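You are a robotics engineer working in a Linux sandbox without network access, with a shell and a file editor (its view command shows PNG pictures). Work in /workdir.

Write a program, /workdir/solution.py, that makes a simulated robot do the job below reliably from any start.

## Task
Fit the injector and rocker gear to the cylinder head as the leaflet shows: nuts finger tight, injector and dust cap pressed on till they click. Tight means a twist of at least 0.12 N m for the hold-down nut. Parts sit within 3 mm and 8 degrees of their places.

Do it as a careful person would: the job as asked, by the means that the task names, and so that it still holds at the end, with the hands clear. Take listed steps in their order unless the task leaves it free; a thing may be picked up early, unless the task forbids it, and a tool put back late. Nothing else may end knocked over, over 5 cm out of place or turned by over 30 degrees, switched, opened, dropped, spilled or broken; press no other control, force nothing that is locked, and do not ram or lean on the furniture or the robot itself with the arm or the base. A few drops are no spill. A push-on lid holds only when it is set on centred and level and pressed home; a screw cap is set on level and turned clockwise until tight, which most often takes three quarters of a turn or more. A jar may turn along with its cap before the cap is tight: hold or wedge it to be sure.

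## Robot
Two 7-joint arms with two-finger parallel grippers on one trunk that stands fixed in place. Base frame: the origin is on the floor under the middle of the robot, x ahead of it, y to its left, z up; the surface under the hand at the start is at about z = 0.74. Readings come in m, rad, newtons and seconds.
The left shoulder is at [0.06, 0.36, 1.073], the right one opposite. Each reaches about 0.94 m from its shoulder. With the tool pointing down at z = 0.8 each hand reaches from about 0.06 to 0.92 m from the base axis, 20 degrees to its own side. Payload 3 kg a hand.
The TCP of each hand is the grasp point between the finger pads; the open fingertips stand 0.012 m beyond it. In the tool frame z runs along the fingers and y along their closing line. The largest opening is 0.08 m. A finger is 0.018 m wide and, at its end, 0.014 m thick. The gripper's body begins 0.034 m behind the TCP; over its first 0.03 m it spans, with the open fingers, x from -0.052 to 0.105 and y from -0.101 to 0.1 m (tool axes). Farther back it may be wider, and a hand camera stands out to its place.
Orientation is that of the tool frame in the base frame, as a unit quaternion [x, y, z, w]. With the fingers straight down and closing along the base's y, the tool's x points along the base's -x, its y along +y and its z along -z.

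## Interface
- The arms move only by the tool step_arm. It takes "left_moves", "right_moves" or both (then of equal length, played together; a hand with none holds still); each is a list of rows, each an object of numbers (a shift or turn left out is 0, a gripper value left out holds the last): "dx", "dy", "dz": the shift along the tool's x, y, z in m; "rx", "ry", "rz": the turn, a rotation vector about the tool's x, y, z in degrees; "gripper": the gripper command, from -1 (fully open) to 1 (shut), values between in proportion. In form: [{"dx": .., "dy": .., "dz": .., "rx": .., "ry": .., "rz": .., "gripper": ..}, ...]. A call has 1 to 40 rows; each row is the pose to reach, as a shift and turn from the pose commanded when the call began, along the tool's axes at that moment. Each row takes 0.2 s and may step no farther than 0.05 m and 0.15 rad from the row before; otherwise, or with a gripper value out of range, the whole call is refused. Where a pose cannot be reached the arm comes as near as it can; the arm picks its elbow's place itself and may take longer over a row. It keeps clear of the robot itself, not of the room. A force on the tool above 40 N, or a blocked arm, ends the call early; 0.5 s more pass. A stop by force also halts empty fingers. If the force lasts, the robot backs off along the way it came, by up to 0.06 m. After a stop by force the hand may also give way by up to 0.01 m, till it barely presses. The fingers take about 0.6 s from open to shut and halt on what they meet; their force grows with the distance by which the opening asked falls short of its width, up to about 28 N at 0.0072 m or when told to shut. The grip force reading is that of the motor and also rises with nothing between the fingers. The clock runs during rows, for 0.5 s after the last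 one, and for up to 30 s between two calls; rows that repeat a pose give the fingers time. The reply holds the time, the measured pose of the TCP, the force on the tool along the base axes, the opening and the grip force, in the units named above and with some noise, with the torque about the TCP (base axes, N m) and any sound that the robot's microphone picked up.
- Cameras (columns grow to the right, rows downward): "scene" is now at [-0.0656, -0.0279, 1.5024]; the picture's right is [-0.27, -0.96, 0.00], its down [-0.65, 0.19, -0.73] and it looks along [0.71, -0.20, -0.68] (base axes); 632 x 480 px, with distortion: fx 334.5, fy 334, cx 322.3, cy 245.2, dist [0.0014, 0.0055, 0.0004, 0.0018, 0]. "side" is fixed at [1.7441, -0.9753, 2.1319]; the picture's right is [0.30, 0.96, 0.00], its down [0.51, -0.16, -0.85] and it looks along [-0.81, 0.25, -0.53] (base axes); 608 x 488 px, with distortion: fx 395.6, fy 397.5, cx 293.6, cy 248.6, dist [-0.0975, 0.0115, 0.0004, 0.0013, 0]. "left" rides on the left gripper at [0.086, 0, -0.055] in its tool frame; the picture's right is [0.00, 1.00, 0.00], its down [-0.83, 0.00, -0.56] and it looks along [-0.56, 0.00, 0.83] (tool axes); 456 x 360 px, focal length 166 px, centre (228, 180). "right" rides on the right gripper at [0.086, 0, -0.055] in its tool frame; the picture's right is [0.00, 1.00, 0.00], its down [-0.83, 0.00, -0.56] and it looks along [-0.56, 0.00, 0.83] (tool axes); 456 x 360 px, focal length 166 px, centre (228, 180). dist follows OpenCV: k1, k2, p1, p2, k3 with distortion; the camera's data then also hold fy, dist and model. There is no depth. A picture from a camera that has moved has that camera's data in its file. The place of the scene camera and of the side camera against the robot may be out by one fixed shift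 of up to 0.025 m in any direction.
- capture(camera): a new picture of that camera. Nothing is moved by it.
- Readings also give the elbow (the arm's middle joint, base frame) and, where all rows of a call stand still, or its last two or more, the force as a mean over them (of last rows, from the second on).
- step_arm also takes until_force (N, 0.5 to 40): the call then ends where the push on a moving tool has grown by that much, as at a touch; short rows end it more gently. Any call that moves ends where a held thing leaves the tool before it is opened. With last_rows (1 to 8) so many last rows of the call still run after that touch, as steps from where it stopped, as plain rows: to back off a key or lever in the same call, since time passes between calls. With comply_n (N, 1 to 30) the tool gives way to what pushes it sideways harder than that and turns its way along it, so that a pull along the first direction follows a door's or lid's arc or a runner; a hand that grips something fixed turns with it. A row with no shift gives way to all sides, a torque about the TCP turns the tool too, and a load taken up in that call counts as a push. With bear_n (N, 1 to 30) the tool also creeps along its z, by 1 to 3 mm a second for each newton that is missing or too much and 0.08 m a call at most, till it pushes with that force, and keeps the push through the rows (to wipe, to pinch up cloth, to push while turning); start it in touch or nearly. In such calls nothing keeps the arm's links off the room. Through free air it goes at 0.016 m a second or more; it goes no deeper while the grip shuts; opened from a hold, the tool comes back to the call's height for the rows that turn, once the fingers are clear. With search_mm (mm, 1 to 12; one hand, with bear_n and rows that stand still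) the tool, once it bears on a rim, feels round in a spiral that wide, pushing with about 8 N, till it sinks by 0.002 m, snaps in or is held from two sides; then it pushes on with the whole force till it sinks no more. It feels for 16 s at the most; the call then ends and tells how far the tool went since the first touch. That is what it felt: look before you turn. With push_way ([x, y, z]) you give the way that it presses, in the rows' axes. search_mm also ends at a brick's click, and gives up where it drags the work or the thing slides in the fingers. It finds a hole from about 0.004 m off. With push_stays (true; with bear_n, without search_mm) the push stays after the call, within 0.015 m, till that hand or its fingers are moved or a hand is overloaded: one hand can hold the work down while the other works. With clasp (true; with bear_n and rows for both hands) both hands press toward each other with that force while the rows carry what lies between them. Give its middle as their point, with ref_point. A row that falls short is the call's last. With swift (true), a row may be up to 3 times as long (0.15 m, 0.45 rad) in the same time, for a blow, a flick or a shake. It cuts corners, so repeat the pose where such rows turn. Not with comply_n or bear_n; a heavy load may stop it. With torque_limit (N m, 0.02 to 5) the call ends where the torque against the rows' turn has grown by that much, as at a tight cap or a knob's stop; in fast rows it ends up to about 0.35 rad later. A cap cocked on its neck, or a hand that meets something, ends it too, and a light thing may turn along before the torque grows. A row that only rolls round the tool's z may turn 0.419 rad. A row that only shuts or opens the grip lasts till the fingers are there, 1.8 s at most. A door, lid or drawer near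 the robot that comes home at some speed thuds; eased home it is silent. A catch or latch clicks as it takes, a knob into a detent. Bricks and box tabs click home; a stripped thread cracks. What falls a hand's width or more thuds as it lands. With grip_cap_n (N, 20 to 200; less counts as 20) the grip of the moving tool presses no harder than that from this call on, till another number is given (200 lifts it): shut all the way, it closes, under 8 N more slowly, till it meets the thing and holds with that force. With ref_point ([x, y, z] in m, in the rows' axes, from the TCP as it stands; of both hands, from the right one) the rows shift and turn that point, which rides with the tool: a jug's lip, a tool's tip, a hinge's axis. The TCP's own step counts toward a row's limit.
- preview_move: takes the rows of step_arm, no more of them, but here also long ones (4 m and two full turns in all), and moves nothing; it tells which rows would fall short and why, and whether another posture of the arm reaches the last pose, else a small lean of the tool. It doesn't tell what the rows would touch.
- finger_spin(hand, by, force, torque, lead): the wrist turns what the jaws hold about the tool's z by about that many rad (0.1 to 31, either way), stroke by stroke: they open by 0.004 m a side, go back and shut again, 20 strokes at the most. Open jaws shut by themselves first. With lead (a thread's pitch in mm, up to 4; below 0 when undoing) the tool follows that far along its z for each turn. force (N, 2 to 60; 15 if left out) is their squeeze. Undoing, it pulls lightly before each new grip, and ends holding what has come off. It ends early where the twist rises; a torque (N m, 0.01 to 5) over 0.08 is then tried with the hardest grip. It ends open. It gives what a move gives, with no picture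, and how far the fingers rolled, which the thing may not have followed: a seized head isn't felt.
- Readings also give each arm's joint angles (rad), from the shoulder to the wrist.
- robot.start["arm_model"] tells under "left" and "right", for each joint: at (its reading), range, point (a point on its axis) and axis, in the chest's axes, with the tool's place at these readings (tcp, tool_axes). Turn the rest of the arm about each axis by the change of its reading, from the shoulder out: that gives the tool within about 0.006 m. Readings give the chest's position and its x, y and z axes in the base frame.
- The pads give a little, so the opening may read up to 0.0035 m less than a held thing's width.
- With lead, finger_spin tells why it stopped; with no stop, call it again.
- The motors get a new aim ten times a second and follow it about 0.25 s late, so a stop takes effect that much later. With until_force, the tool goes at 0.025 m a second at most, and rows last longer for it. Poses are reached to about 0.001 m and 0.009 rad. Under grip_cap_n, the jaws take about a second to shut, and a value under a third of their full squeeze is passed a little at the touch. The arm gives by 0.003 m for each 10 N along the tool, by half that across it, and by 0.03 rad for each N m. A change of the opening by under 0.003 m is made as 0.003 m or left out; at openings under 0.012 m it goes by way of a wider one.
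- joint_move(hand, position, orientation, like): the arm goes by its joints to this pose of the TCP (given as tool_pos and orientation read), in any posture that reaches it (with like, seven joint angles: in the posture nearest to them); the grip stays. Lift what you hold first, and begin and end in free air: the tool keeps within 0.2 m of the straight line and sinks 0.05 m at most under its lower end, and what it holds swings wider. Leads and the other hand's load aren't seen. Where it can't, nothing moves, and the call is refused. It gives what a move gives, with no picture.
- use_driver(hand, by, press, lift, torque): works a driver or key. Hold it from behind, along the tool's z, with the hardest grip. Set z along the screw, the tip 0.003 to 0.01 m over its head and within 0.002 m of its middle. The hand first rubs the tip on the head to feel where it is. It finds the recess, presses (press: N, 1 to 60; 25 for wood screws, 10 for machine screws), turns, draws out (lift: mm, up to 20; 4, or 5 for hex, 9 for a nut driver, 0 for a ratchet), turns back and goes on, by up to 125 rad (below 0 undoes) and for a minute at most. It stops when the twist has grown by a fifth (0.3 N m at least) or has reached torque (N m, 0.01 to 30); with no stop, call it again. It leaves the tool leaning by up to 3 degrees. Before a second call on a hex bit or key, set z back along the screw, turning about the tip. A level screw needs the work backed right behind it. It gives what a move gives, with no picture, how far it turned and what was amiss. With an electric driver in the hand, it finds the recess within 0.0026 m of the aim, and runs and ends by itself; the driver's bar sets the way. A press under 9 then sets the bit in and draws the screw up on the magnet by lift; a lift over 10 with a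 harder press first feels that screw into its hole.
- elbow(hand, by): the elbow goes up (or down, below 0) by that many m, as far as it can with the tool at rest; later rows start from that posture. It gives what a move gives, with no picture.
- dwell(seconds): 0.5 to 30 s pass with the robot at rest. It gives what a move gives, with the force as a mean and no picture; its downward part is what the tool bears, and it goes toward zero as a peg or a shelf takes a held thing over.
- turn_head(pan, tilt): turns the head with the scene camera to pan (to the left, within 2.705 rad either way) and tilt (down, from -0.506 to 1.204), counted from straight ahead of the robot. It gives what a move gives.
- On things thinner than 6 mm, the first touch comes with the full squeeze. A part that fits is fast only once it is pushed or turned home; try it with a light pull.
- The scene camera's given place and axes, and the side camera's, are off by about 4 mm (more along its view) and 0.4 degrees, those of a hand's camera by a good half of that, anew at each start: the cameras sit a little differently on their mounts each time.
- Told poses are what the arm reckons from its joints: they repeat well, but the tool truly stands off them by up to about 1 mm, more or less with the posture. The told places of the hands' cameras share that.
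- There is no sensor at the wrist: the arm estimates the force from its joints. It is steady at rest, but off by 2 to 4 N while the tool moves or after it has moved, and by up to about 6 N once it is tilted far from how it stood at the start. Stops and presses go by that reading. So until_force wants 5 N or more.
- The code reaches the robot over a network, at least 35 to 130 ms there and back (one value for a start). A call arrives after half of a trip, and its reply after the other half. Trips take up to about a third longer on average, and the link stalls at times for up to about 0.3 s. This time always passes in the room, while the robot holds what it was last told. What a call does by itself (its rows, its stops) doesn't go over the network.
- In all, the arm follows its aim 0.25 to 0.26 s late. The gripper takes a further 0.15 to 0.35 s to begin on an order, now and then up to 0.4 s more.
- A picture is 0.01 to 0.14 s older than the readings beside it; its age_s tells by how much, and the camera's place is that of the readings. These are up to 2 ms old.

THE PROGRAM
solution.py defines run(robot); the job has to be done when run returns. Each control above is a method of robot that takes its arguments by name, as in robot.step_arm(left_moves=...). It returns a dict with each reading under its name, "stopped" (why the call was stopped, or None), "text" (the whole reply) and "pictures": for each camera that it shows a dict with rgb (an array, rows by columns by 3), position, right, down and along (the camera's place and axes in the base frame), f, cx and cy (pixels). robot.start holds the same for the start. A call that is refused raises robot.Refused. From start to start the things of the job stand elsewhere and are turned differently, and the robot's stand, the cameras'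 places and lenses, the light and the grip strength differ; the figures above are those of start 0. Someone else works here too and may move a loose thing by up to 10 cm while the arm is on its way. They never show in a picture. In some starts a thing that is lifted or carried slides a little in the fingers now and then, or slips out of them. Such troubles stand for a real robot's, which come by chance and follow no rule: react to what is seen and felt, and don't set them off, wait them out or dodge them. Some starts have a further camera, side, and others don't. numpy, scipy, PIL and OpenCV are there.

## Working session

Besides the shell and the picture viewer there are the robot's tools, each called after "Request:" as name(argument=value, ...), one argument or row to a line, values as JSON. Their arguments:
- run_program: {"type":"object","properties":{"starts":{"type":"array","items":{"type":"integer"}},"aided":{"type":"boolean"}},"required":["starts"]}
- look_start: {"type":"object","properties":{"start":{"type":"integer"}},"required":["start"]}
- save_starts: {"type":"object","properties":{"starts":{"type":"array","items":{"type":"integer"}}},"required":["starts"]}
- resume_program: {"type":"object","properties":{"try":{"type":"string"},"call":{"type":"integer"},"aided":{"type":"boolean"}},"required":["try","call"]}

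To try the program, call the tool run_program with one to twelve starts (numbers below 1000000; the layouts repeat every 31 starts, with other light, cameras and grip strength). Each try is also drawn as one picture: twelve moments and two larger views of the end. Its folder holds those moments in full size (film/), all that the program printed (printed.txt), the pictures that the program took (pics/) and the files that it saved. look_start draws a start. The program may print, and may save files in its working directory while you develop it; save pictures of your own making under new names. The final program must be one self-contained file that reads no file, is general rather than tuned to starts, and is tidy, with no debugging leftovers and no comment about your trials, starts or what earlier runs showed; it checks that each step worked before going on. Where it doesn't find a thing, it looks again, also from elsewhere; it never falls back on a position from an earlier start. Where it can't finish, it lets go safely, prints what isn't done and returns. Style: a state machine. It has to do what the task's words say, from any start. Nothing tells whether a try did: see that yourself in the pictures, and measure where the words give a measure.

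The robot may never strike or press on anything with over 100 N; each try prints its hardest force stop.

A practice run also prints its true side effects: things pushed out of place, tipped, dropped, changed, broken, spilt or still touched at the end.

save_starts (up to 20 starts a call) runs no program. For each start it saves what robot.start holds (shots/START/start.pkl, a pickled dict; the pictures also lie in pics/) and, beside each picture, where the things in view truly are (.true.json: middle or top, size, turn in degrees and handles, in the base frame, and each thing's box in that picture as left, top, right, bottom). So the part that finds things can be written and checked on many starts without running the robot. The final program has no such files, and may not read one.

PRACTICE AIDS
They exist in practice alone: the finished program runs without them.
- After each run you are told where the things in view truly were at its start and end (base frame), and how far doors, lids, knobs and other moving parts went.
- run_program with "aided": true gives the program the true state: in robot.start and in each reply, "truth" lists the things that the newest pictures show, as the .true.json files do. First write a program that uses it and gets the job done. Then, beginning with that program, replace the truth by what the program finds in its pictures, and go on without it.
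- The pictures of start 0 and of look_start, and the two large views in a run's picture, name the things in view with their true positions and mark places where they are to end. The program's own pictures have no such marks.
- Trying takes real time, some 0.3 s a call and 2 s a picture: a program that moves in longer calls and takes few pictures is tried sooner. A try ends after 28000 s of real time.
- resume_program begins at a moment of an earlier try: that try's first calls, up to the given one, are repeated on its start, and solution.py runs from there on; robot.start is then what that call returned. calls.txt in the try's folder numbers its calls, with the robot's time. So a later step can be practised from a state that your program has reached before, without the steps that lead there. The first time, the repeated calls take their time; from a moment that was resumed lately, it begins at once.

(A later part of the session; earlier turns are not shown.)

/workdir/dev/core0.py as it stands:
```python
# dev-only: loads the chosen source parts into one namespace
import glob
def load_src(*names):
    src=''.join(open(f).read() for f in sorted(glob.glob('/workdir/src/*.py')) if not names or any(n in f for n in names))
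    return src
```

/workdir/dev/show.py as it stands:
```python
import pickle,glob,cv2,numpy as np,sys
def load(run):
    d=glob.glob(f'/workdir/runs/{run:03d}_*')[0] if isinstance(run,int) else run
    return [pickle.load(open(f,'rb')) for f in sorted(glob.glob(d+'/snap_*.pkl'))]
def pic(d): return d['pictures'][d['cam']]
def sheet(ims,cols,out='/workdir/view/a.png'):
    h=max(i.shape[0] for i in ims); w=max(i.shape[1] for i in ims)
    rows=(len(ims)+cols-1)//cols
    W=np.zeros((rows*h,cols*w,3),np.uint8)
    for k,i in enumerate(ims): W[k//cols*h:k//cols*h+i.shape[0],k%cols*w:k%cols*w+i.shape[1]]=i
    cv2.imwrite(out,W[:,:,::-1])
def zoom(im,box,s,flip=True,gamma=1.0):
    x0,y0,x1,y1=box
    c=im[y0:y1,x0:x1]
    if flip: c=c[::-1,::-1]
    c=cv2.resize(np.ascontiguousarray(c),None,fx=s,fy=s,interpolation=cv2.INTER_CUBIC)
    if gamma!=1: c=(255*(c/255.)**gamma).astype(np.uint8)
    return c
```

View /workdir/view/a.png

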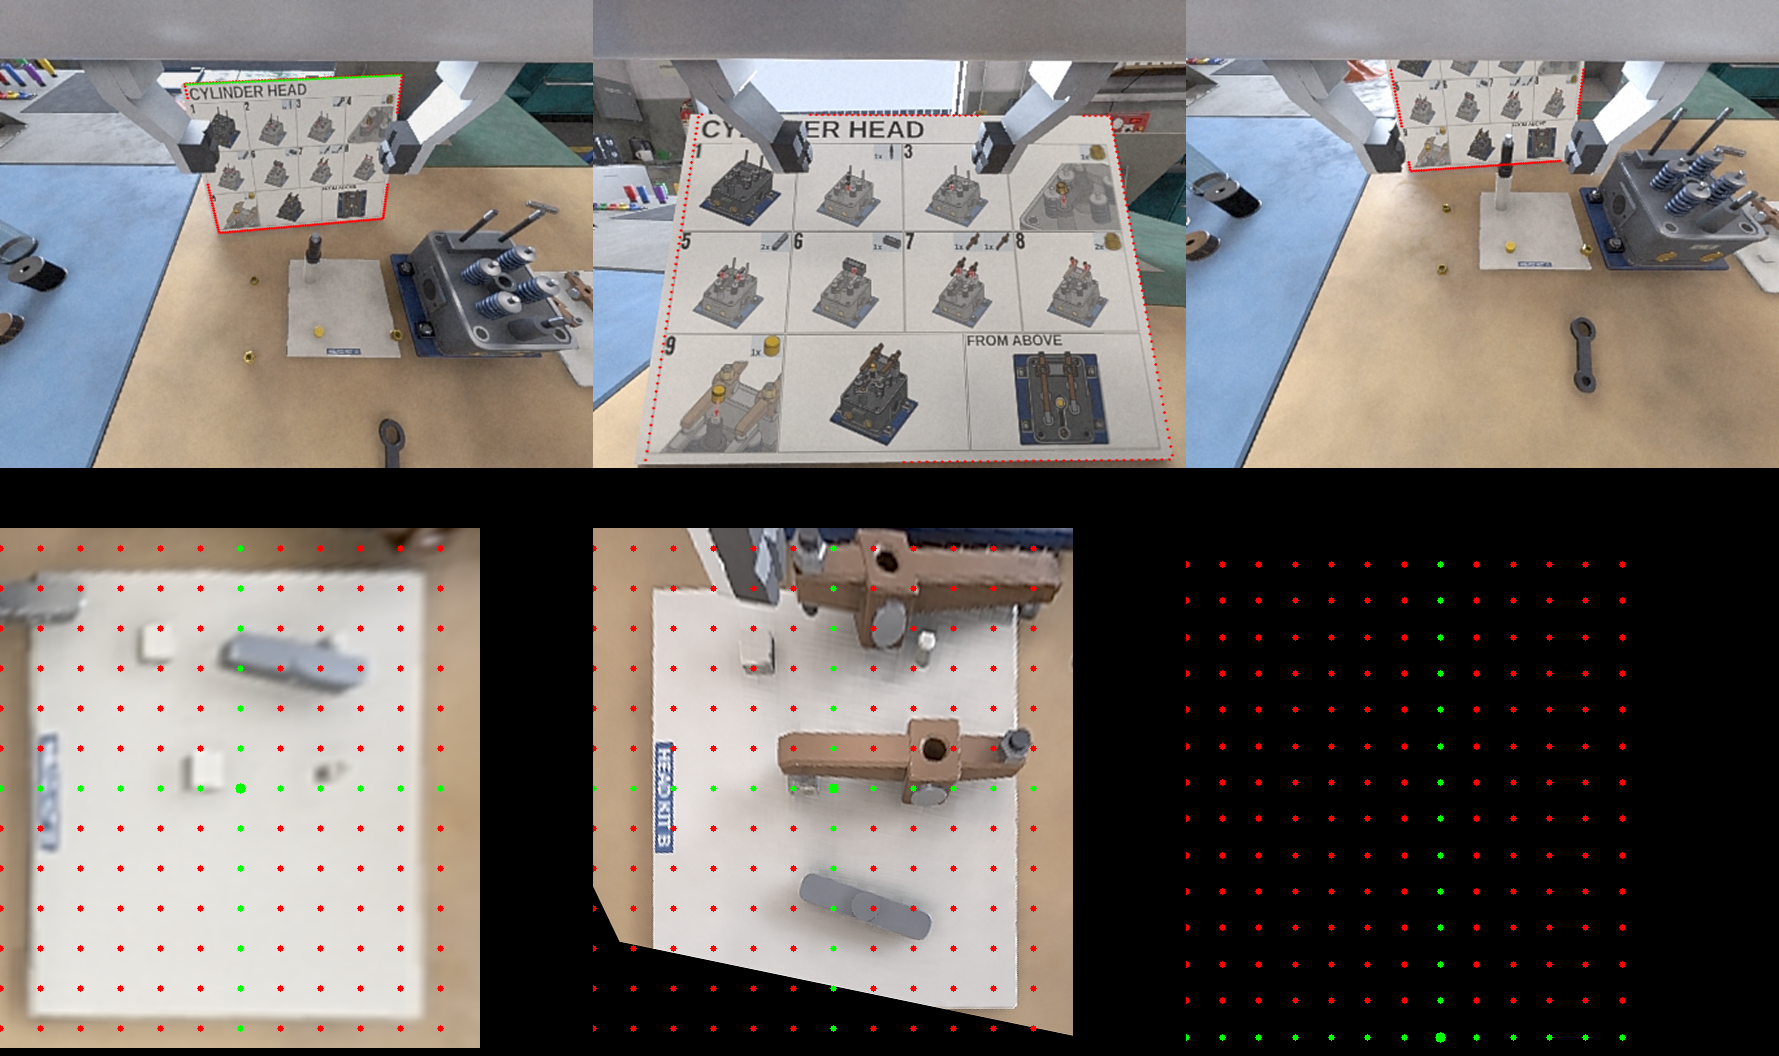

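```bash
cd /workdir && ls -la . src dev 2>/dev/null; cat src/00_head.py src/10_geometry.py
```

```text
.:
total 44
drwxr-xr-x  9 agent agent 4096 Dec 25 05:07 .
drwxr-xr-x 22 root  root  4096 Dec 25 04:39 ..
drwxr-xr-x  2 agent agent 4096 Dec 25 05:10 dev
drwxr-xr-x  2 agent agent 4096 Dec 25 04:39 pics
drwxr-xr-x 11 agent agent 4096 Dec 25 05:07 runs
drwxr-xr-x 33 agent agent 4096 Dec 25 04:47 shots
-rw-r--r--  1 agent agent 3997 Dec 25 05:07 solution.py
drwxr-xr-x  2 agent agent 4096 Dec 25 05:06 src
drwxr-xr-x  3 agent agent 4096 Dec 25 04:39 start0
drwxr-xr-x  2 agent agent 4096 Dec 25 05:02 view

dev:
total 52
drwxr-xr-x 2 agent agent 4096 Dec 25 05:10 .
drwxr-xr-x 9 agent agent 4096 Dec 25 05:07 ..
-rw-r--r-- 1 agent agent  233 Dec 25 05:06 core0.py
-rw-r--r-- 1 agent agent 4935 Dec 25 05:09 head0.pkl
-rw-r--r-- 1 agent agent 2920 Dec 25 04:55 lib.py
-rw-r--r-- 1 agent agent 2289 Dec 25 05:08 m_head.py
-rw-r--r-- 1 agent agent 2692 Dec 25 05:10 m_parts.py
-rw-r--r-- 1 agent agent 3814 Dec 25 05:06 measure.py
-rw-r--r-- 1 agent agent  992 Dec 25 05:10 ortho.py
-rw-r--r-- 1 agent agent  848 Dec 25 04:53 show.py
-rw-r--r-- 1 agent agent  372 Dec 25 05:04 tri.py
-rw-r--r-- 1 agent agent  880 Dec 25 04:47 truth_all.py

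src:
total 28
drwxr-xr-x 2 agent agent 4096 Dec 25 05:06 .
drwxr-xr-x 9 agent agent 4096 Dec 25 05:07 ..
-rw-r--r-- 1 agent agent  189 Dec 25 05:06 00_head.py
-rw-r--r-- 1 agent agent 8146 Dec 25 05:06 10_geometry.py
-rw-r--r-- 1 agent agent 5550 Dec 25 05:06 30_vision.py
"""Fits the injector and the rocker gear to the cylinder head, in the order of the leaflet."""
import itertools

import cv2
import numpy as np
from scipy.spatial.transform import Rotation


# ---------------------------------------------------------------- rigid motions

MM = 0.001
DEG = np.pi / 180
UP = np.array([0.0, 0.0, 1.0])


def pose(position=(0, 0, 0), turn=(0, 0, 0)):
    """A 4 x 4 pose from a position and a rotation vector or matrix."""
    result = np.eye(4)
    result[:3, :3] = turn if np.ndim(turn) == 2 else cv2.Rodrigues(np.array(turn, float))[0]
    result[:3, 3] = position
    return result


def shift(x=0.0, y=0.0, z=0.0):
    return pose((x, y, z))


def spin(x=0.0, y=0.0, z=0.0):
    return pose(turn=(x, y, z))


def inverse(frame):
    return pose(-frame[:3, :3].T @ frame[:3, 3], frame[:3, :3].T)


def carry(frame, points):
    return np.asarray(points) @ frame[:3, :3].T + frame[:3, 3]


def turn_of(frame):
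    return Rotation.from_matrix(frame[:3, :3]).as_rotvec()


def yaw_of(frame):
    return np.arctan2(frame[1, 0] - frame[0, 1], frame[0, 0] + frame[1, 1])


def lean_of(frame):
    return np.arccos(np.clip(frame[2, 2], -1, 1))


def nudged(frame, step):
    """The frame shifted by step[:3] and turned about its own origin by step[3:], in outer axes."""
    return pose(frame[:3, 3] + step[:3], spin(*step[3:6])[:3, :3] @ frame[:3, :3])


def swing(start, end):
    """The shortest rotation vector that takes one unit vector to another."""
    axis = np.cross(start, end)
    size = np.linalg.norm(axis)
    if size < 1e-9:
        return np.zeros(3) if np.dot(start, end) > 0 else np.array([np.pi, 0, 0])
    return axis / size * np.arctan2(size, np.dot(start, end))


def wrap(angle, period=2 * np.pi):
    return (angle + period / 2) % period - period / 2


def unit(vectors):
    return vectors / np.maximum(np.linalg.norm(vectors, axis=-1, keepdims=True), 1e-12)


def gap(first, second):
    """The distance between the origins of two poses."""
    return np.linalg.norm(first[:3, 3] - second[:3, 3])


# ---------------------------------------------------------------- shapes

ALONG_Y = spin(x=np.pi / 2)
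ALONG_X = pose(turn=np.array([[0.0, 0, 1], [1, 0, 0], [0, 1, 0]]))


def circle(radius, x=0.0, y=0.0, corners=32):
    angles = np.arange(corners) * 2 * np.pi / corners
    return np.c_[x + radius * np.cos(angles), y + radius * np.sin(angles)]


def oblong(x0, x1, y0, y1, radius=0.0):
    if not radius:
        return np.array([(x0, y0), (x1, y0), (x1, y1), (x0, y1)], float)
    centres = [(x1 - radius, y1 - radius), (x0 + radius, y1 - radius),
               (x0 + radius, y0 + radius), (x1 - radius, y0 + radius)]
    angles = np.linspace(0, np.pi / 2, 6)
    return np.array([(x + radius * np.cos(a + k * np.pi / 2), y + radius * np.sin(a + k * np.pi / 2))
                     for k, (x, y) in enumerate(centres) for a in angles])


class Solid:
    """A convex prism, given in millimetres by its anticlockwise outline and two heights."""

    def __init__(self, outline, z0, z1, place=np.eye(4)):
        outline = np.asarray(outline, float)
        count = len(outline)
        sides = unit(np.roll(outline, -1, 0) - outline)
        self.low = carry(place, np.c_[outline, np.full(count, z0)]) * MM
        self.high = carry(place, np.c_[outline, np.full(count, z1)]) * MM
        self.axis = place[:3, 2]
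        self.sides = np.c_[sides[:, 1], -sides[:, 0], np.zeros(count)] @ place[:3, :3].T
        self.normals = np.vstack([self.sides, self.axis, -self.axis])
        self.offsets = (self.normals * np.vstack([self.low, self.high[:1], self.low[:1]])).sum(1)
        self.corners = np.vstack([self.low, self.high])
        self.centre = self.corners.mean(0)
        self.radius = np.linalg.norm(self.corners - self.centre, axis=1).max()

    def distance(self, points):
        """A lower bound of the distance to the solid; below zero inside it."""
        return (points @ self.normals.T - self.offsets).max(1)

    def hides(self, eye, points, skin):
        """Which points lie behind the solid, grown by skin, as seen from the eye."""
        rays = points - eye
        hidden = np.zeros(len(points), bool)
        off_axis = np.linalg.norm(np.cross(unit(rays), self.centre - eye), axis=1)
        near = np.flatnonzero(off_axis < self.radius + 2 * abs(skin))
        if len(near):
            rate = rays[near] @ self.normals.T
            rate[np.abs(rate) < 1e-12] = 1e-12
            crossing = (self.offsets + skin - self.normals @ eye) / rate
            enter = np.where(rate < 0, crossing, 0).max(1)
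            leave = np.where(rate > 0, crossing, 1).min(1)
            hidden[near] = np.maximum(enter, 0) < np.minimum(leave, 1)
        return hidden

    def edges(self):
        """Each edge as its two ends and the normals of the two faces that meet there."""
        count = len(self.low)
        for k in range(count):
            after = (k + 1) % count
            yield self.low[k], self.low[after], self.sides[k], -self.axis
            yield self.high[k], self.high[after], self.sides[k], self.axis
            yield self.low[k], self.high[k], self.sides[k - 1], self.sides[k]


def box(x0, x1, y0, y1, z0, z1, radius=0.0):
    return Solid(oblong(x0, x1, y0, y1, radius), z0, z1)


def rod(diameter, z0, z1, x=0.0, y=0.0, place=np.eye(4), corners=32):
    return Solid(circle(diameter / 2, x, y, corners), z0, z1, place)


def rim(diameter, z, x=0.0, y=0.0, facing=1.0):
    """The edges of a round hole in a level face."""
    ring = np.c_[circle(diameter / 2, x, y, 24), np.full(24, z)] * MM
    return [(ring[k - 1], ring[k], facing * UP, facing * UP) for k in range(24)]


class Shape:
    """A rigid body: its solids, and points strewn along the edges that a camera can see."""

    def __init__(self, solids, rims=(), hulls=(), spacing=1.5 * MM):
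        self.solids = list(solids) + list(hulls)
        edges = [edge for solid in solids for edge in solid.edges()] + [e for r in rims for e in r]
        start, end, first, second = (np.array(column) for column in zip(*edges))
        lengths = np.linalg.norm(end - start, axis=1)
        counts = self.share_out(lengths, spacing)
        which = np.repeat(np.arange(len(edges)), counts)
        along = np.concatenate([(np.arange(n) + 0.5) / n for n in counts])
        points = start[which] + (end - start)[which] * along[:, None]
        first, second = first[which], second[which]
        keep = self.exposed(points, first, second)
        self.points, self.first, self.second = points[keep], first[keep], second[keep]
        self.tangents = unit(end - start)[which][keep]
        self.lengths = (lengths / counts)[which][keep]
        bend = (self.first * self.second).sum(1)
        self.sharp = (bend < 0.9) | (bend > 1 - 1e-9)
        self.corners = np.vstack([solid.corners for solid in solids])
        self.middle = (self.corners.min(0) + self.corners.max(0)) / 2

    @staticmethod
    def share_out(lengths, spacing):
        return np.maximum(np.round(lengths / spacing), 1).astype(int)

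    def exposed(self, points, first, second):
        """Drops points that are buried in a solid or lie where two faces run on flush."""
        def inside(direction):
            return self.distance(points + 0.2 * MM * direction) < -0.02 * MM
        crease = np.abs((first * second).sum(1)) < 0.9
        one, other, both = inside(first - second), inside(second - first), inside(first + second)
        return ~np.where(crease, (one & other) | ((one | other) & ~both), both)

    def distance(self, points):
        return np.min([solid.distance(points) for solid in self.solids], axis=0)

    def hides(self, eye, points, skin):
        hidden = np.zeros(len(points), bool)
        for solid in self.solids:
            hidden[~hidden] = solid.hides(eye, points[~hidden], skin)
        return hidden

    def seen_from(self, eye):
        """The indices of the edge points that show, and which of them are on an outline."""
        to_eye = unit(eye - self.points)
        one, other = (to_eye * self.first).sum(1), (to_eye * self.second).sum(1)
        outline = one * other < 0
        shown = np.flatnonzero(outline | (self.sharp & (one > 0.05) & (other > 0.05)))
        shown = shown[~self.hides(eye, self.points[shown], -0.25 * MM)]
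        return shown, outline[shown]
```

```bash
cd /workdir && cat src/30_vision.py; cat lib.py; cat core0.py; cat show.py
```

```text
# ---------------------------------------------------------------- pictures and edge fitting

CAMERA_PITCH = 34.18 * DEG
CAMERA_MOUNT = pose((0.0857, 0, -0.0547), np.array([
    [0, -np.cos(CAMERA_PITCH), -np.sin(CAMERA_PITCH)],
    [1, 0, 0],
    [0, -np.sin(CAMERA_PITCH), np.cos(CAMERA_PITCH)]]))
LAST_FREE_ROW = 306


def finger_solids(opening):
    """The two fingers in the tool frame."""
    solids = []
    for side in (1, -1):
        inner = opening / MM / 2
        for outline in ([(0, -6.5), (15, -6.5), (13, 12), (0, 12)],
                        [(6, -6), (15, -42), (28, -42), (28, -26), (15, 0)]):
            outline = np.array(outline, float) + (inner, 0)
            solids.append(Solid((outline * (side, 1))[::side], -9.5, 9.5, ALONG_X))
    return solids


class View:
    """One picture of a hand camera, with the pose that the tool had."""

    def __init__(self, picture, opening, mount):
        axes = Rotation.from_matrix(np.array([picture[k] for k in ("right", "down", "along")]).T)
        self.tool = pose(picture["position"], axes.as_matrix()) @ inverse(CAMERA_MOUNT)
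        self.mount = mount
        self.rgb = np.asarray(picture["rgb"], np.float32)
        self.smooth = cv2.GaussianBlur(self.rgb, (0, 0), 0.6)
        self.focal = picture["f"]
        self.centre = np.array([picture["cx"], picture["cy"]]) - 0.5
        self.fingers = finger_solids(opening)

    @property
    def camera(self):
        return self.tool @ self.mount

    def pixels(self, points):
        """Where points, given in the camera's frame, fall in the picture."""
        return points[..., :2] / np.maximum(points[..., 2:], 1e-3) * self.focal + self.centre

    def project(self, points):
        return self.pixels(carry(inverse(self.camera), points))

    def rays(self, pixels):
        flat = (np.atleast_2d(pixels) - self.centre) / self.focal
        return unit(np.c_[flat, np.ones(len(flat))] @ self.camera[:3, :3].T)

    def on_level(self, pixels, height):
        rays, eye = self.rays(pixels), self.camera[:3, 3]
        return eye + rays * ((height - eye[2]) / np.minimum(rays[:, 2], -1e-3))[:, None]

    def sample(self, pixels, image=None):
        pixels = np.asarray(pixels, np.float32)
        flat = pixels.reshape(len(pixels), -1, 2)
        image = self.smooth if image is None else image
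        values = cv2.remap(image, flat, None, cv2.INTER_LINEAR, borderMode=cv2.BORDER_REPLICATE)
        return values.reshape(pixels.shape[:-1] + image.shape[2:])

    def shows(self, points, others=(), skin=1.0 * MM):
        """Which points are in the picture, behind neither the fingers nor the other bodies."""
        local = carry(inverse(self.camera), points)
        pixels = self.pixels(local)
        free = ((local[:, 2] > 0.02) & (pixels > 4).all(1)
                & (pixels < (self.rgb.shape[1] - 5, LAST_FREE_ROW)).all(1))
        in_tool = carry(inverse(self.tool), points)
        for finger in self.fingers:
            free[free] = ~finger.hides(self.mount[:3, 3], in_tool[free], skin)
        for shape, frame in others:
            back = inverse(frame)
            free[free] = ~shape.hides(carry(back, self.camera[:3, 3]), carry(back, points[free]), skin / 2)
        return free


class Edges:
    """The model's visible edge points in one view, each matched to a step in the picture."""

    def __init__(self, view, shape, frame, reach, others=()):
        shown, outline = shape.seen_from(carry(inverse(frame), view.camera[:3, 3]))
        free = view.shows(carry(frame, shape.points[shown]), others)
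        self.view, self.index, self.outline = view, shown[free], outline[free]
        self.points = shape.points[self.index]
        self.count = len(self.index)
        if not self.count:
            return
        to_camera = inverse(view.camera) @ frame
        self.at = view.pixels(carry(to_camera, self.points))
        run = view.pixels(carry(to_camera, self.points + 1e-4 * shape.tangents[self.index])) - self.at
        self.size = np.minimum(np.linalg.norm(run, axis=1) * shape.lengths[self.index] / 1e-4, 3.0)
        self.normal = unit(run)[:, ::-1] * (1, -1)
        self.search(unit(run), reach)

    def search(self, tangent, reach):
        offsets = np.arange(-reach - 1.5, reach + 1.6, 0.5)
        line = self.at[:, None] + offsets[:, None] * self.normal[:, None]
        profile = sum(self.view.sample(line + k * tangent[:, None]) for k in (-0.8, 0, 0.8)) / 3
        level = (profile[:, 2:] + profile[:, :-2]).mean(2) / 2
        steps = np.linalg.norm(profile[:, 2:] - profile[:, :-2], axis=2) / np.sqrt((level + 30) / 130)
        middle, offsets = steps[:, 1:-1], offsets[2:-2]
        peaks = (middle >= steps[:, :-2]) & (middle > steps[:, 2:])
        merit = np.where(peaks, middle / (middle + 25), 0) * np.exp(-0.5 * (offsets / (0.7 * reach)) ** 2)
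        best, rows = merit.argmax(1), np.arange(self.count)
        before, peak, after = (steps[rows, best + k] for k in range(3))
        self.offset = offsets[best] + 0.25 * (after - before) / np.maximum(2 * peak - before - after, 1e-6)
        self.strength = np.where(peaks[rows, best], peak ** 2 / (peak ** 2 + 12.0 ** 2), 0)
        self.offset = np.where(self.strength > 0, self.offset, 0)
        self.found = self.at + self.offset[:, None] * self.normal

    def misses(self, to_camera):
        return ((self.view.pixels(carry(to_camera, self.points)) - self.found) * self.normal).sum(1)

    def weights(self, misses, scale):
        return self.size * self.strength / (1 + (misses / scale) ** 2) ** 2
cat: lib.py: No such file or directory
cat: core0.py: No such file or directory
cat: show.py: No such file or directory
```

```bash
cd /workdir/dev && cat lib.py core0.py show.py measure.py ortho.py truth_all.py; cat ../solution.py
```

```text
import numpy as np, pickle, cv2
from scipy.spatial.transform import Rotation as Rot, Slerp
DOWN=Rot.from_quat([0,1,0,0]).as_matrix()
def Rz(d): return Rot.from_euler('z',d,degrees=True).as_matrix()
def Ry(d): return Rot.from_euler('y',d,degrees=True).as_matrix()
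def Rx(d): return Rot.from_euler('x',d,degrees=True).as_matrix()
def split(R,h):
    z=R[:,2]; ax=np.cross([0,0,-1.],z); s=np.linalg.norm(ax)
    sw=ax/s*np.arctan2(s,-z[2]) if s>1e-9 else np.zeros(3)
    M=Rot.from_rotvec(-sw).as_matrix()@R@DOWN.T
    y=np.degrees(np.arctan2(M[1,0],M[0,0])); mid=55 if h=='right' else -55
    return sw,(y-mid+180)%360-180+mid
def join(sw,y): return Rot.from_rotvec(sw).as_matrix()@Rz(y)@DOWN
class Bot:
    def __init__(s,robot):
        s.r=robot; s.last=robot.start; s.n=0; s.quiet=True
    def pose(s,h):
        return np.array(s.last[h+'_tool_pos']), Rot.from_quat(s.last[h+'_orientation']).as_matrix()
    def rows(s,h,p,R,step=0.045,turn=0.14,grip=None):
        p0,R0=s.pose(h); p=np.array(p,float)
        s0,y0=split(R0,h); s1,y1=split(R,h)
        n=int(max(1,np.ceil(np.linalg.norm(p-p0)/step),np.ceil((np.linalg.norm(s1-s0)+abs(np.radians(y1-y0)))/turn)))
        out=[]
        for i in range(1,n+1):
            a=R0.T@(p-p0)*i/n; b=np.degrees(Rot.from_matrix(R0.T@join(s0+(s1-s0)*i/n,y0+(y1-y0)*i/n)).as_rotvec())
            r=dict(dx=a[0],dy=a[1],dz=a[2],rx=b[0],ry=b[1],rz=b[2])
            r={k:float(v) for k,v in r.items()}
            if grip is not None: r['gripper']=grip
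            out.append(r)
        return out
    def move(s,h,p,R,step=0.045,turn=0.14,grip=None,**kw):
        while True:
            rows=s.rows(h,p,R,step,turn,grip)
            lim=20 if len(rows)>22 and turn>0.1 else 40
            s.last=s.r.step_arm(**{h+'_moves':rows[:lim]},**kw)
            if len(rows)<=lim or s.last['stopped']: break
        p1,R1=s.pose(h)
        if not s.quiet or s.last['stopped'] or np.linalg.norm(p1-p)>0.003:
            print('move',h,np.round(p,4),'err',np.round((p1-p)*1000,1),np.round(np.degrees(Rot.from_matrix(R1@R.T).as_rotvec()),2),s.last['stopped'],'t',s.last['time'],'F',s.last[h+'_wrist_force'])
        return s.last
    def grip(s,h,g,**kw):
        s.last=s.r.step_arm(**{h+'_moves':[{'gripper':g}]},**kw)
        print('grip',h,g,s.last[h+'_width'],s.last[h+'_grasp_force'],s.last[h+'_wrist_force'],s.last['time'])
    def snap(s,cam,tag=''):
        r=s.r.capture(camera=cam)
        d=dict(s.last); d.update(r)
        d['tag']=tag; d['cam']=cam
        pickle.dump(d,open(f'snap_{s.n:03d}.pkl','wb')); s.n+=1
        return r['pictures'][cam]
    def aim(s,h,c,yaw,tilt,z,tag='',side=0.):
        R=Rz(yaw)@Ry(tilt)@DOWN; c=np.array(c)
        al=R@np.array([-0.56,0,0.83]); off=R@np.array([0.086,0,-0.055])
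        t=(z+off[2]-c[2])/-al[2]
        s.move(h,c-al*t-off,R); s.snap(h,tag)
def cam_pose(campos,R):
    return np.array(campos)-R@np.array([0.086,0,-0.055])
# dev-only: loads the chosen source parts into one namespace
import glob
def load_src(*names):
    src=''.join(open(f).read() for f in sorted(glob.glob('/workdir/src/*.py')) if not names or any(n in f for n in names))
    return src
import pickle,glob,cv2,numpy as np,sys
def load(run):
    d=glob.glob(f'/workdir/runs/{run:03d}_*')[0] if isinstance(run,int) else run
    return [pickle.load(open(f,'rb')) for f in sorted(glob.glob(d+'/snap_*.pkl'))]
def pic(d): return d['pictures'][d['cam']]
def sheet(ims,cols,out='/workdir/view/a.png'):
    h=max(i.shape[0] for i in ims); w=max(i.shape[1] for i in ims)
    rows=(len(ims)+cols-1)//cols
    W=np.zeros((rows*h,cols*w,3),np.uint8)
    for k,i in enumerate(ims): W[k//cols*h:k//cols*h+i.shape[0],k%cols*w:k%cols*w+i.shape[1]]=i
    cv2.imwrite(out,W[:,:,::-1])
def zoom(im,box,s,flip=True,gamma=1.0):
    x0,y0,x1,y1=box
    c=im[y0:y1,x0:x1]
    if flip: c=c[::-1,::-1]
    c=cv2.resize(np.ascontiguousarray(c),None,fx=s,fy=s,interpolation=cv2.INTER_CUBIC)
    if gamma!=1: c=(255*(c/255.)**gamma).astype(np.uint8)
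    return c
import sys; sys.path.insert(0,'/workdir/dev')
from core0 import load_src
exec(load_src('00_','10_','30_'))
from show import *
np.set_printoptions(precision=2,suppress=True,linewidth=170)
class FrozenShape(Shape):
    memo=None
    def share_out(self,l,s):
        m=FrozenShape.memo
        if 'c' not in m: m['c']=Shape.share_out(l,s)
        return m['c']
    def exposed(self,*a):
        m=FrozenShape.memo
        if 'k' not in m: m['k']=Shape.exposed(self,*a)
        return m['k']
def mkview(d,mount=None):
    return View(pic(d),d[d['cam']+'_width'],CAMERA_MOUNT.copy() if mount is None else mount)
def overlay(view,shape,frame,s=4,pad=15,others=(),box=None,gamma=0.75):
    e=Edges(view,shape,frame,2,others)
    if box is None:
        lo=np.maximum(e.at.min(0)-pad,0).astype(int); hi=np.minimum(e.at.max(0)+pad,[456,360]).astype(int)
    else: lo,hi=np.array(box[:2]),np.array(box[2:])
    if s>20: s=s/max(hi-lo)
    im=cv2.resize(view.rgb[lo[1]:hi[1],lo[0]:hi[0]],None,fx=s,fy=s,interpolation=cv2.INTER_CUBIC)
    im=(255*(np.clip(im,0,255)/255)**gamma).astype(np.uint8)
    if e.count:
      for p,o in zip(e.at,e.outline):
        q=(p-lo+0.5)*s-0.5; cv2.circle(im,(int(q[0]*16),int(q[1]*16)),12,(255,0,0) if o else (0,255,0),-1,cv2.LINE_AA,4)
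    return im[::-1,::-1]
def measure(build,dims,free,views,frames,mount,pose_sig,mount_sig=(3e-3,)*3+(5e-3,)*3,reaches=(5,4,3,2,2,1.5,1.5),jit=0.3e-3,others=lambda v:(),dsig=2.0,held=False):
    """frames: one pose for all views (in the base, or in the tool with held); views get their own small shift."""
    dims=dict(dims); d0=dict(dims); nv=len(views); nd=len(free)
    x=np.zeros(12+3*nv); sig=np.r_[pose_sig,mount_sig,np.full(3*nv,jit),np.full(nd,dsig)]
    tools=[v.tool.copy() for v in views]
    def F(x,k): 
        f=nudged(frames,x[:6]); f=tools[k]@f if held else f
        return shift(*x[12+3*k:15+3*k])@f
    def M(x,k): return inverse(tools[k]@nudged(mount,x[6:12]))@F(x,k)
    for reach in reaches:
        FrozenShape.memo={}; sh=build(dims); pert=[build({**dims,n:dims[n]+0.01}) for n in free]
        E=[]
        for k,v in enumerate(views):
            v.mount=nudged(mount,x[6:12]); E.append(Edges(v,sh,F(x,k),reach,others(v)))
        dd=np.zeros(nd); dP=np.array([(p.points-sh.points)/0.01 for p in pert]).reshape(nd,len(sh.points),3)
        for it in range(4):
            H=np.diag(1/sig**2); g=np.r_[x,[dims[n]+dd[i]-d0[n] for i,n in enumerate(free)]]/sig**2; rms=[]
            for k,e in enumerate(E):
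                if not e.count: continue
                base=sh.points[e.index]+np.tensordot(dd,dP[:,e.index],1); e.points=base
                r=e.misses(M(x,k)); J=np.zeros((e.count,len(sig)))
                for j in list(range(12))+[12+3*k,13+3*k,14+3*k]:
                    y=x.copy(); y[j]+=1e-5; J[:,j]=(e.misses(M(y,k))-r)/1e-5
                m=M(x,k)
                for j in range(nd):
                    e.points=base+0.01*dP[j,e.index]; J[:,len(x)+j]=(e.misses(m)-r)/0.01
                w=e.weights(r,max(0.7,reach/2.5))*0.5
                H+=J.T@(J*w[:,None]); g+=J.T@(w*r); rms.append(np.sqrt((w*r*r).sum()/w.sum()))
            st=-np.linalg.solve(H,g); x+=st[:len(x)]; dd+=st[len(x):]
        for i,n in enumerate(free): dims[n]+=dd[i]
    sd=np.sqrt(np.diag(np.linalg.inv(H)))
    f=nudged(frames,x[:6]); print('pose',f[:3,3]*1000,turn_of(f)/DEG,'sd',sd[:3]*1000)
    mo=nudged(mount,x[6:12]); print('mount',(mo[:3,3]-CAMERA_MOUNT[:3,3])*1000,turn_of(mo@inverse(CAMERA_MOUNT))/DEG,'sd',sd[6:9]*1000,sd[9:12]/DEG)
    print('jit rms',(x[12:].reshape(-1,3)*1000).std(0),'rms',np.array(rms))
    print(' '.join(f'{n}={dims[n]:.2f}({sd[len(x)+i]:.2f})' for i,n in enumerate(free)))
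    FrozenShape.memo={}; sh=build(dims)
    for v in views: v.mount=mo
    return dims,sh,[F(x,k) for k in range(nv)],mo
exec(open('/workdir/dev/measure.py').read())
def ortho(view,frame,xr,yr,res=0.1,gamma=0.7,grid=10):
    """picture resampled on the x-y plane of frame (mm)"""
    xs=np.arange(xr[0],xr[1],res); ys=np.arange(yr[1],yr[0],-res)
    X,Y=np.meshgrid(xs,ys); P=carry(frame,np.stack([X,Y,0*X],-1)*MM)
    px=view.project(P).astype(np.float32)
    im=cv2.remap(view.rgb,px,None,cv2.INTER_CUBIC); im=(255*(np.clip(im,0,255)/255)**gamma).astype(np.uint8)
    for x in range(int(np.ceil(xr[0]/grid))*grid,int(xr[1]),grid):
        for y in range(int(np.ceil(yr[0]/grid))*grid,int(yr[1]),grid):
            q=(int((x-xr[0])/res),int((yr[1]-y)/res)); cv2.circle(im,q,3 if (x or y) else 5,(255,0,0) if (x and y) else (0,255,0),-1)
    return im
H0=pickle.load(open('/workdir/dev/head0.pkl','rb')); MO={h:m for s,h,d,m,f in H0 if s==0}
def V(run,i):
    d=load(run)[i]; return mkview(d,MO[d['cam']].copy())
def tool_of(d,h): return pose(d[h+'_tool_pos'],Rotation.from_quat(d[h+'_orientation']).as_matrix())
import json,glob,pickle
import numpy as np
def truth(s):
    T={}
    for f in glob.glob(f'/workdir/shots/{s}/pics/*.true.json'):
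        for t in json.load(open(f))['things']:
            T[(t['name'],tuple(t['centre']))]=t
    return [T[k] for k in sorted(T)]
if __name__=='__main__':
    from collections import defaultdict
    D=defaultdict(list)
    for s in range(31):
        for t in truth(s): D[t['name']].append((s,t))
    for n,L in D.items():
        c=np.array([t['centre'] for s,t in L])
        print(n,len(L),'min',c.min(0),'max',c.max(0),'sizes',set(tuple(t['size']) for s,t in L))
        print('   tilts',[(s,t['tilt'],t['foot_top_z']) for s,t in L if t['tilt']>(6 if 'long' in n else 0)])
    print([(s,t['yaw']) for s,t in D['new injector']])
    print([(s,t['centre'][:2],t['yaw']) for s,t in D['leaflet']])
    print([t.keys() for s,t in D['dust cap']][0])
import numpy as np, pickle, cv2
from scipy.spatial.transform import Rotation as Rot, Slerp
DOWN=Rot.from_quat([0,1,0,0]).as_matrix()
def Rz(d): return Rot.from_euler('z',d,degrees=True).as_matrix()
def Ry(d): return Rot.from_euler('y',d,degrees=True).as_matrix()
def Rx(d): return Rot.from_euler('x',d,degrees=True).as_matrix()
def split(R,h):
    z=R[:,2]; ax=np.cross([0,0,-1.],z); s=np.linalg.norm(ax)
    sw=ax/s*np.arctan2(s,-z[2]) if s>1e-9 else np.zeros(3)
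    M=Rot.from_rotvec(-sw).as_matrix()@R@DOWN.T
    y=np.degrees(np.arctan2(M[1,0],M[0,0])); mid=55 if h=='right' else -55
    return sw,(y-mid+180)%360-180+mid
def join(sw,y): return Rot.from_rotvec(sw).as_matrix()@Rz(y)@DOWN
class Bot:
    def __init__(s,robot):
        s.r=robot; s.last=robot.start; s.n=0; s.quiet=True
    def pose(s,h):
        return np.array(s.last[h+'_tool_pos']), Rot.from_quat(s.last[h+'_orientation']).as_matrix()
    def rows(s,h,p,R,step=0.045,turn=0.14,grip=None):
        p0,R0=s.pose(h); p=np.array(p,float)
        s0,y0=split(R0,h); s1,y1=split(R,h)
        n=int(max(1,np.ceil(np.linalg.norm(p-p0)/step),np.ceil((np.linalg.norm(s1-s0)+abs(np.radians(y1-y0)))/turn)))
        out=[]
        for i in range(1,n+1):
            a=R0.T@(p-p0)*i/n; b=np.degrees(Rot.from_matrix(R0.T@join(s0+(s1-s0)*i/n,y0+(y1-y0)*i/n)).as_rotvec())
            r=dict(dx=a[0],dy=a[1],dz=a[2],rx=b[0],ry=b[1],rz=b[2])
            r={k:float(v) for k,v in r.items()}
            if grip is not None: r['gripper']=grip
            out.append(r)
        return out
    def move(s,h,p,R,step=0.045,turn=0.14,grip=None,**kw):
        while True:
            rows=s.rows(h,p,R,step,turn,grip)
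            lim=20 if len(rows)>22 and turn>0.1 else 40
            s.last=s.r.step_arm(**{h+'_moves':rows[:lim]},**kw)
            if len(rows)<=lim or s.last['stopped']: break
        p1,R1=s.pose(h)
        if not s.quiet or s.last['stopped'] or np.linalg.norm(p1-p)>0.003:
            print('move',h,np.round(p,4),'err',np.round((p1-p)*1000,1),np.round(np.degrees(Rot.from_matrix(R1@R.T).as_rotvec()),2),s.last['stopped'],'t',s.last['time'],'F',s.last[h+'_wrist_force'])
        return s.last
    def grip(s,h,g,**kw):
        s.last=s.r.step_arm(**{h+'_moves':[{'gripper':g}]},**kw)
        print('grip',h,g,s.last[h+'_width'],s.last[h+'_grasp_force'],s.last[h+'_wrist_force'],s.last['time'])
    def snap(s,cam,tag=''):
        r=s.r.capture(camera=cam)
        d=dict(s.last); d.update(r)
        d['tag']=tag; d['cam']=cam
        pickle.dump(d,open(f'snap_{s.n:03d}.pkl','wb')); s.n+=1
        return r['pictures'][cam]
    def aim(s,h,c,yaw,tilt,z,tag='',side=0.):
        R=Rz(yaw)@Ry(tilt)@DOWN; c=np.array(c)
        al=R@np.array([-0.56,0,0.83]); off=R@np.array([0.086,0,-0.055])
        t=(z+off[2]-c[2])/-al[2]
        s.move(h,c-al*t-off,R); s.snap(h,tag)
def cam_pose(campos,R):
    return np.array(campos)-R@np.array([0.086,0,-0.055])
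def run(robot):
    b=Bot(robot)
    T=robot.start['truth']
    def both(pl,pr):
        l=b.rows('left',pl,DOWN); r=b.rows('right',pr,DOWN)
        n=max(len(l),len(r)); l+=[l[-1]]*(n-len(l)); r+=[r[-1]]*(n-len(r))
        b.last=robot.step_arm(left_moves=l,right_moves=r)
    for pl,pr in (([0.47,0.36,1.04],[0.47,-0.62,1.04]),([0.76,0.36,1.06],[0.76,-0.62,1.04]),([0.76,0.12,1.06],[0.76,-0.38,1.04]),([0.47,0.12,1.04],[0.47,-0.38,1.04])):
        both(pl,pr); b.snap('left','survey'); b.snap('right','survey')
    both([0.4,0.4,1.1],[0.47,-0.13,1.04]); b.snap('right','survey')
    b.move('right',[0.76,-0.13,1.06],DOWN); b.snap('right','survey')
    inj=[t for t in T if t['name']=='new injector'][0]['centre']
    c=np.array([inj[0]-0.055,inj[1]-0.295,0])
    for h,sg in (('right',-1),('left',1)):
        if h=='left': b.move('right',[0.4,-0.45,1.1],DOWN)
        for dx,dy,z,yaw in ((0.0,0.06,1.1,0),(-0.09,0.1,0.98,0),(0.03,0.0,0.98,0),(0,0.04,0.98,-90),(0.05,0.12,1.02,-90),(-0.03,0.05,1.0,45)):
            b.move(h,c+[dx,sg*dy,z],Rz(yaw*sg)@DOWN); b.snap(h,'head')
```

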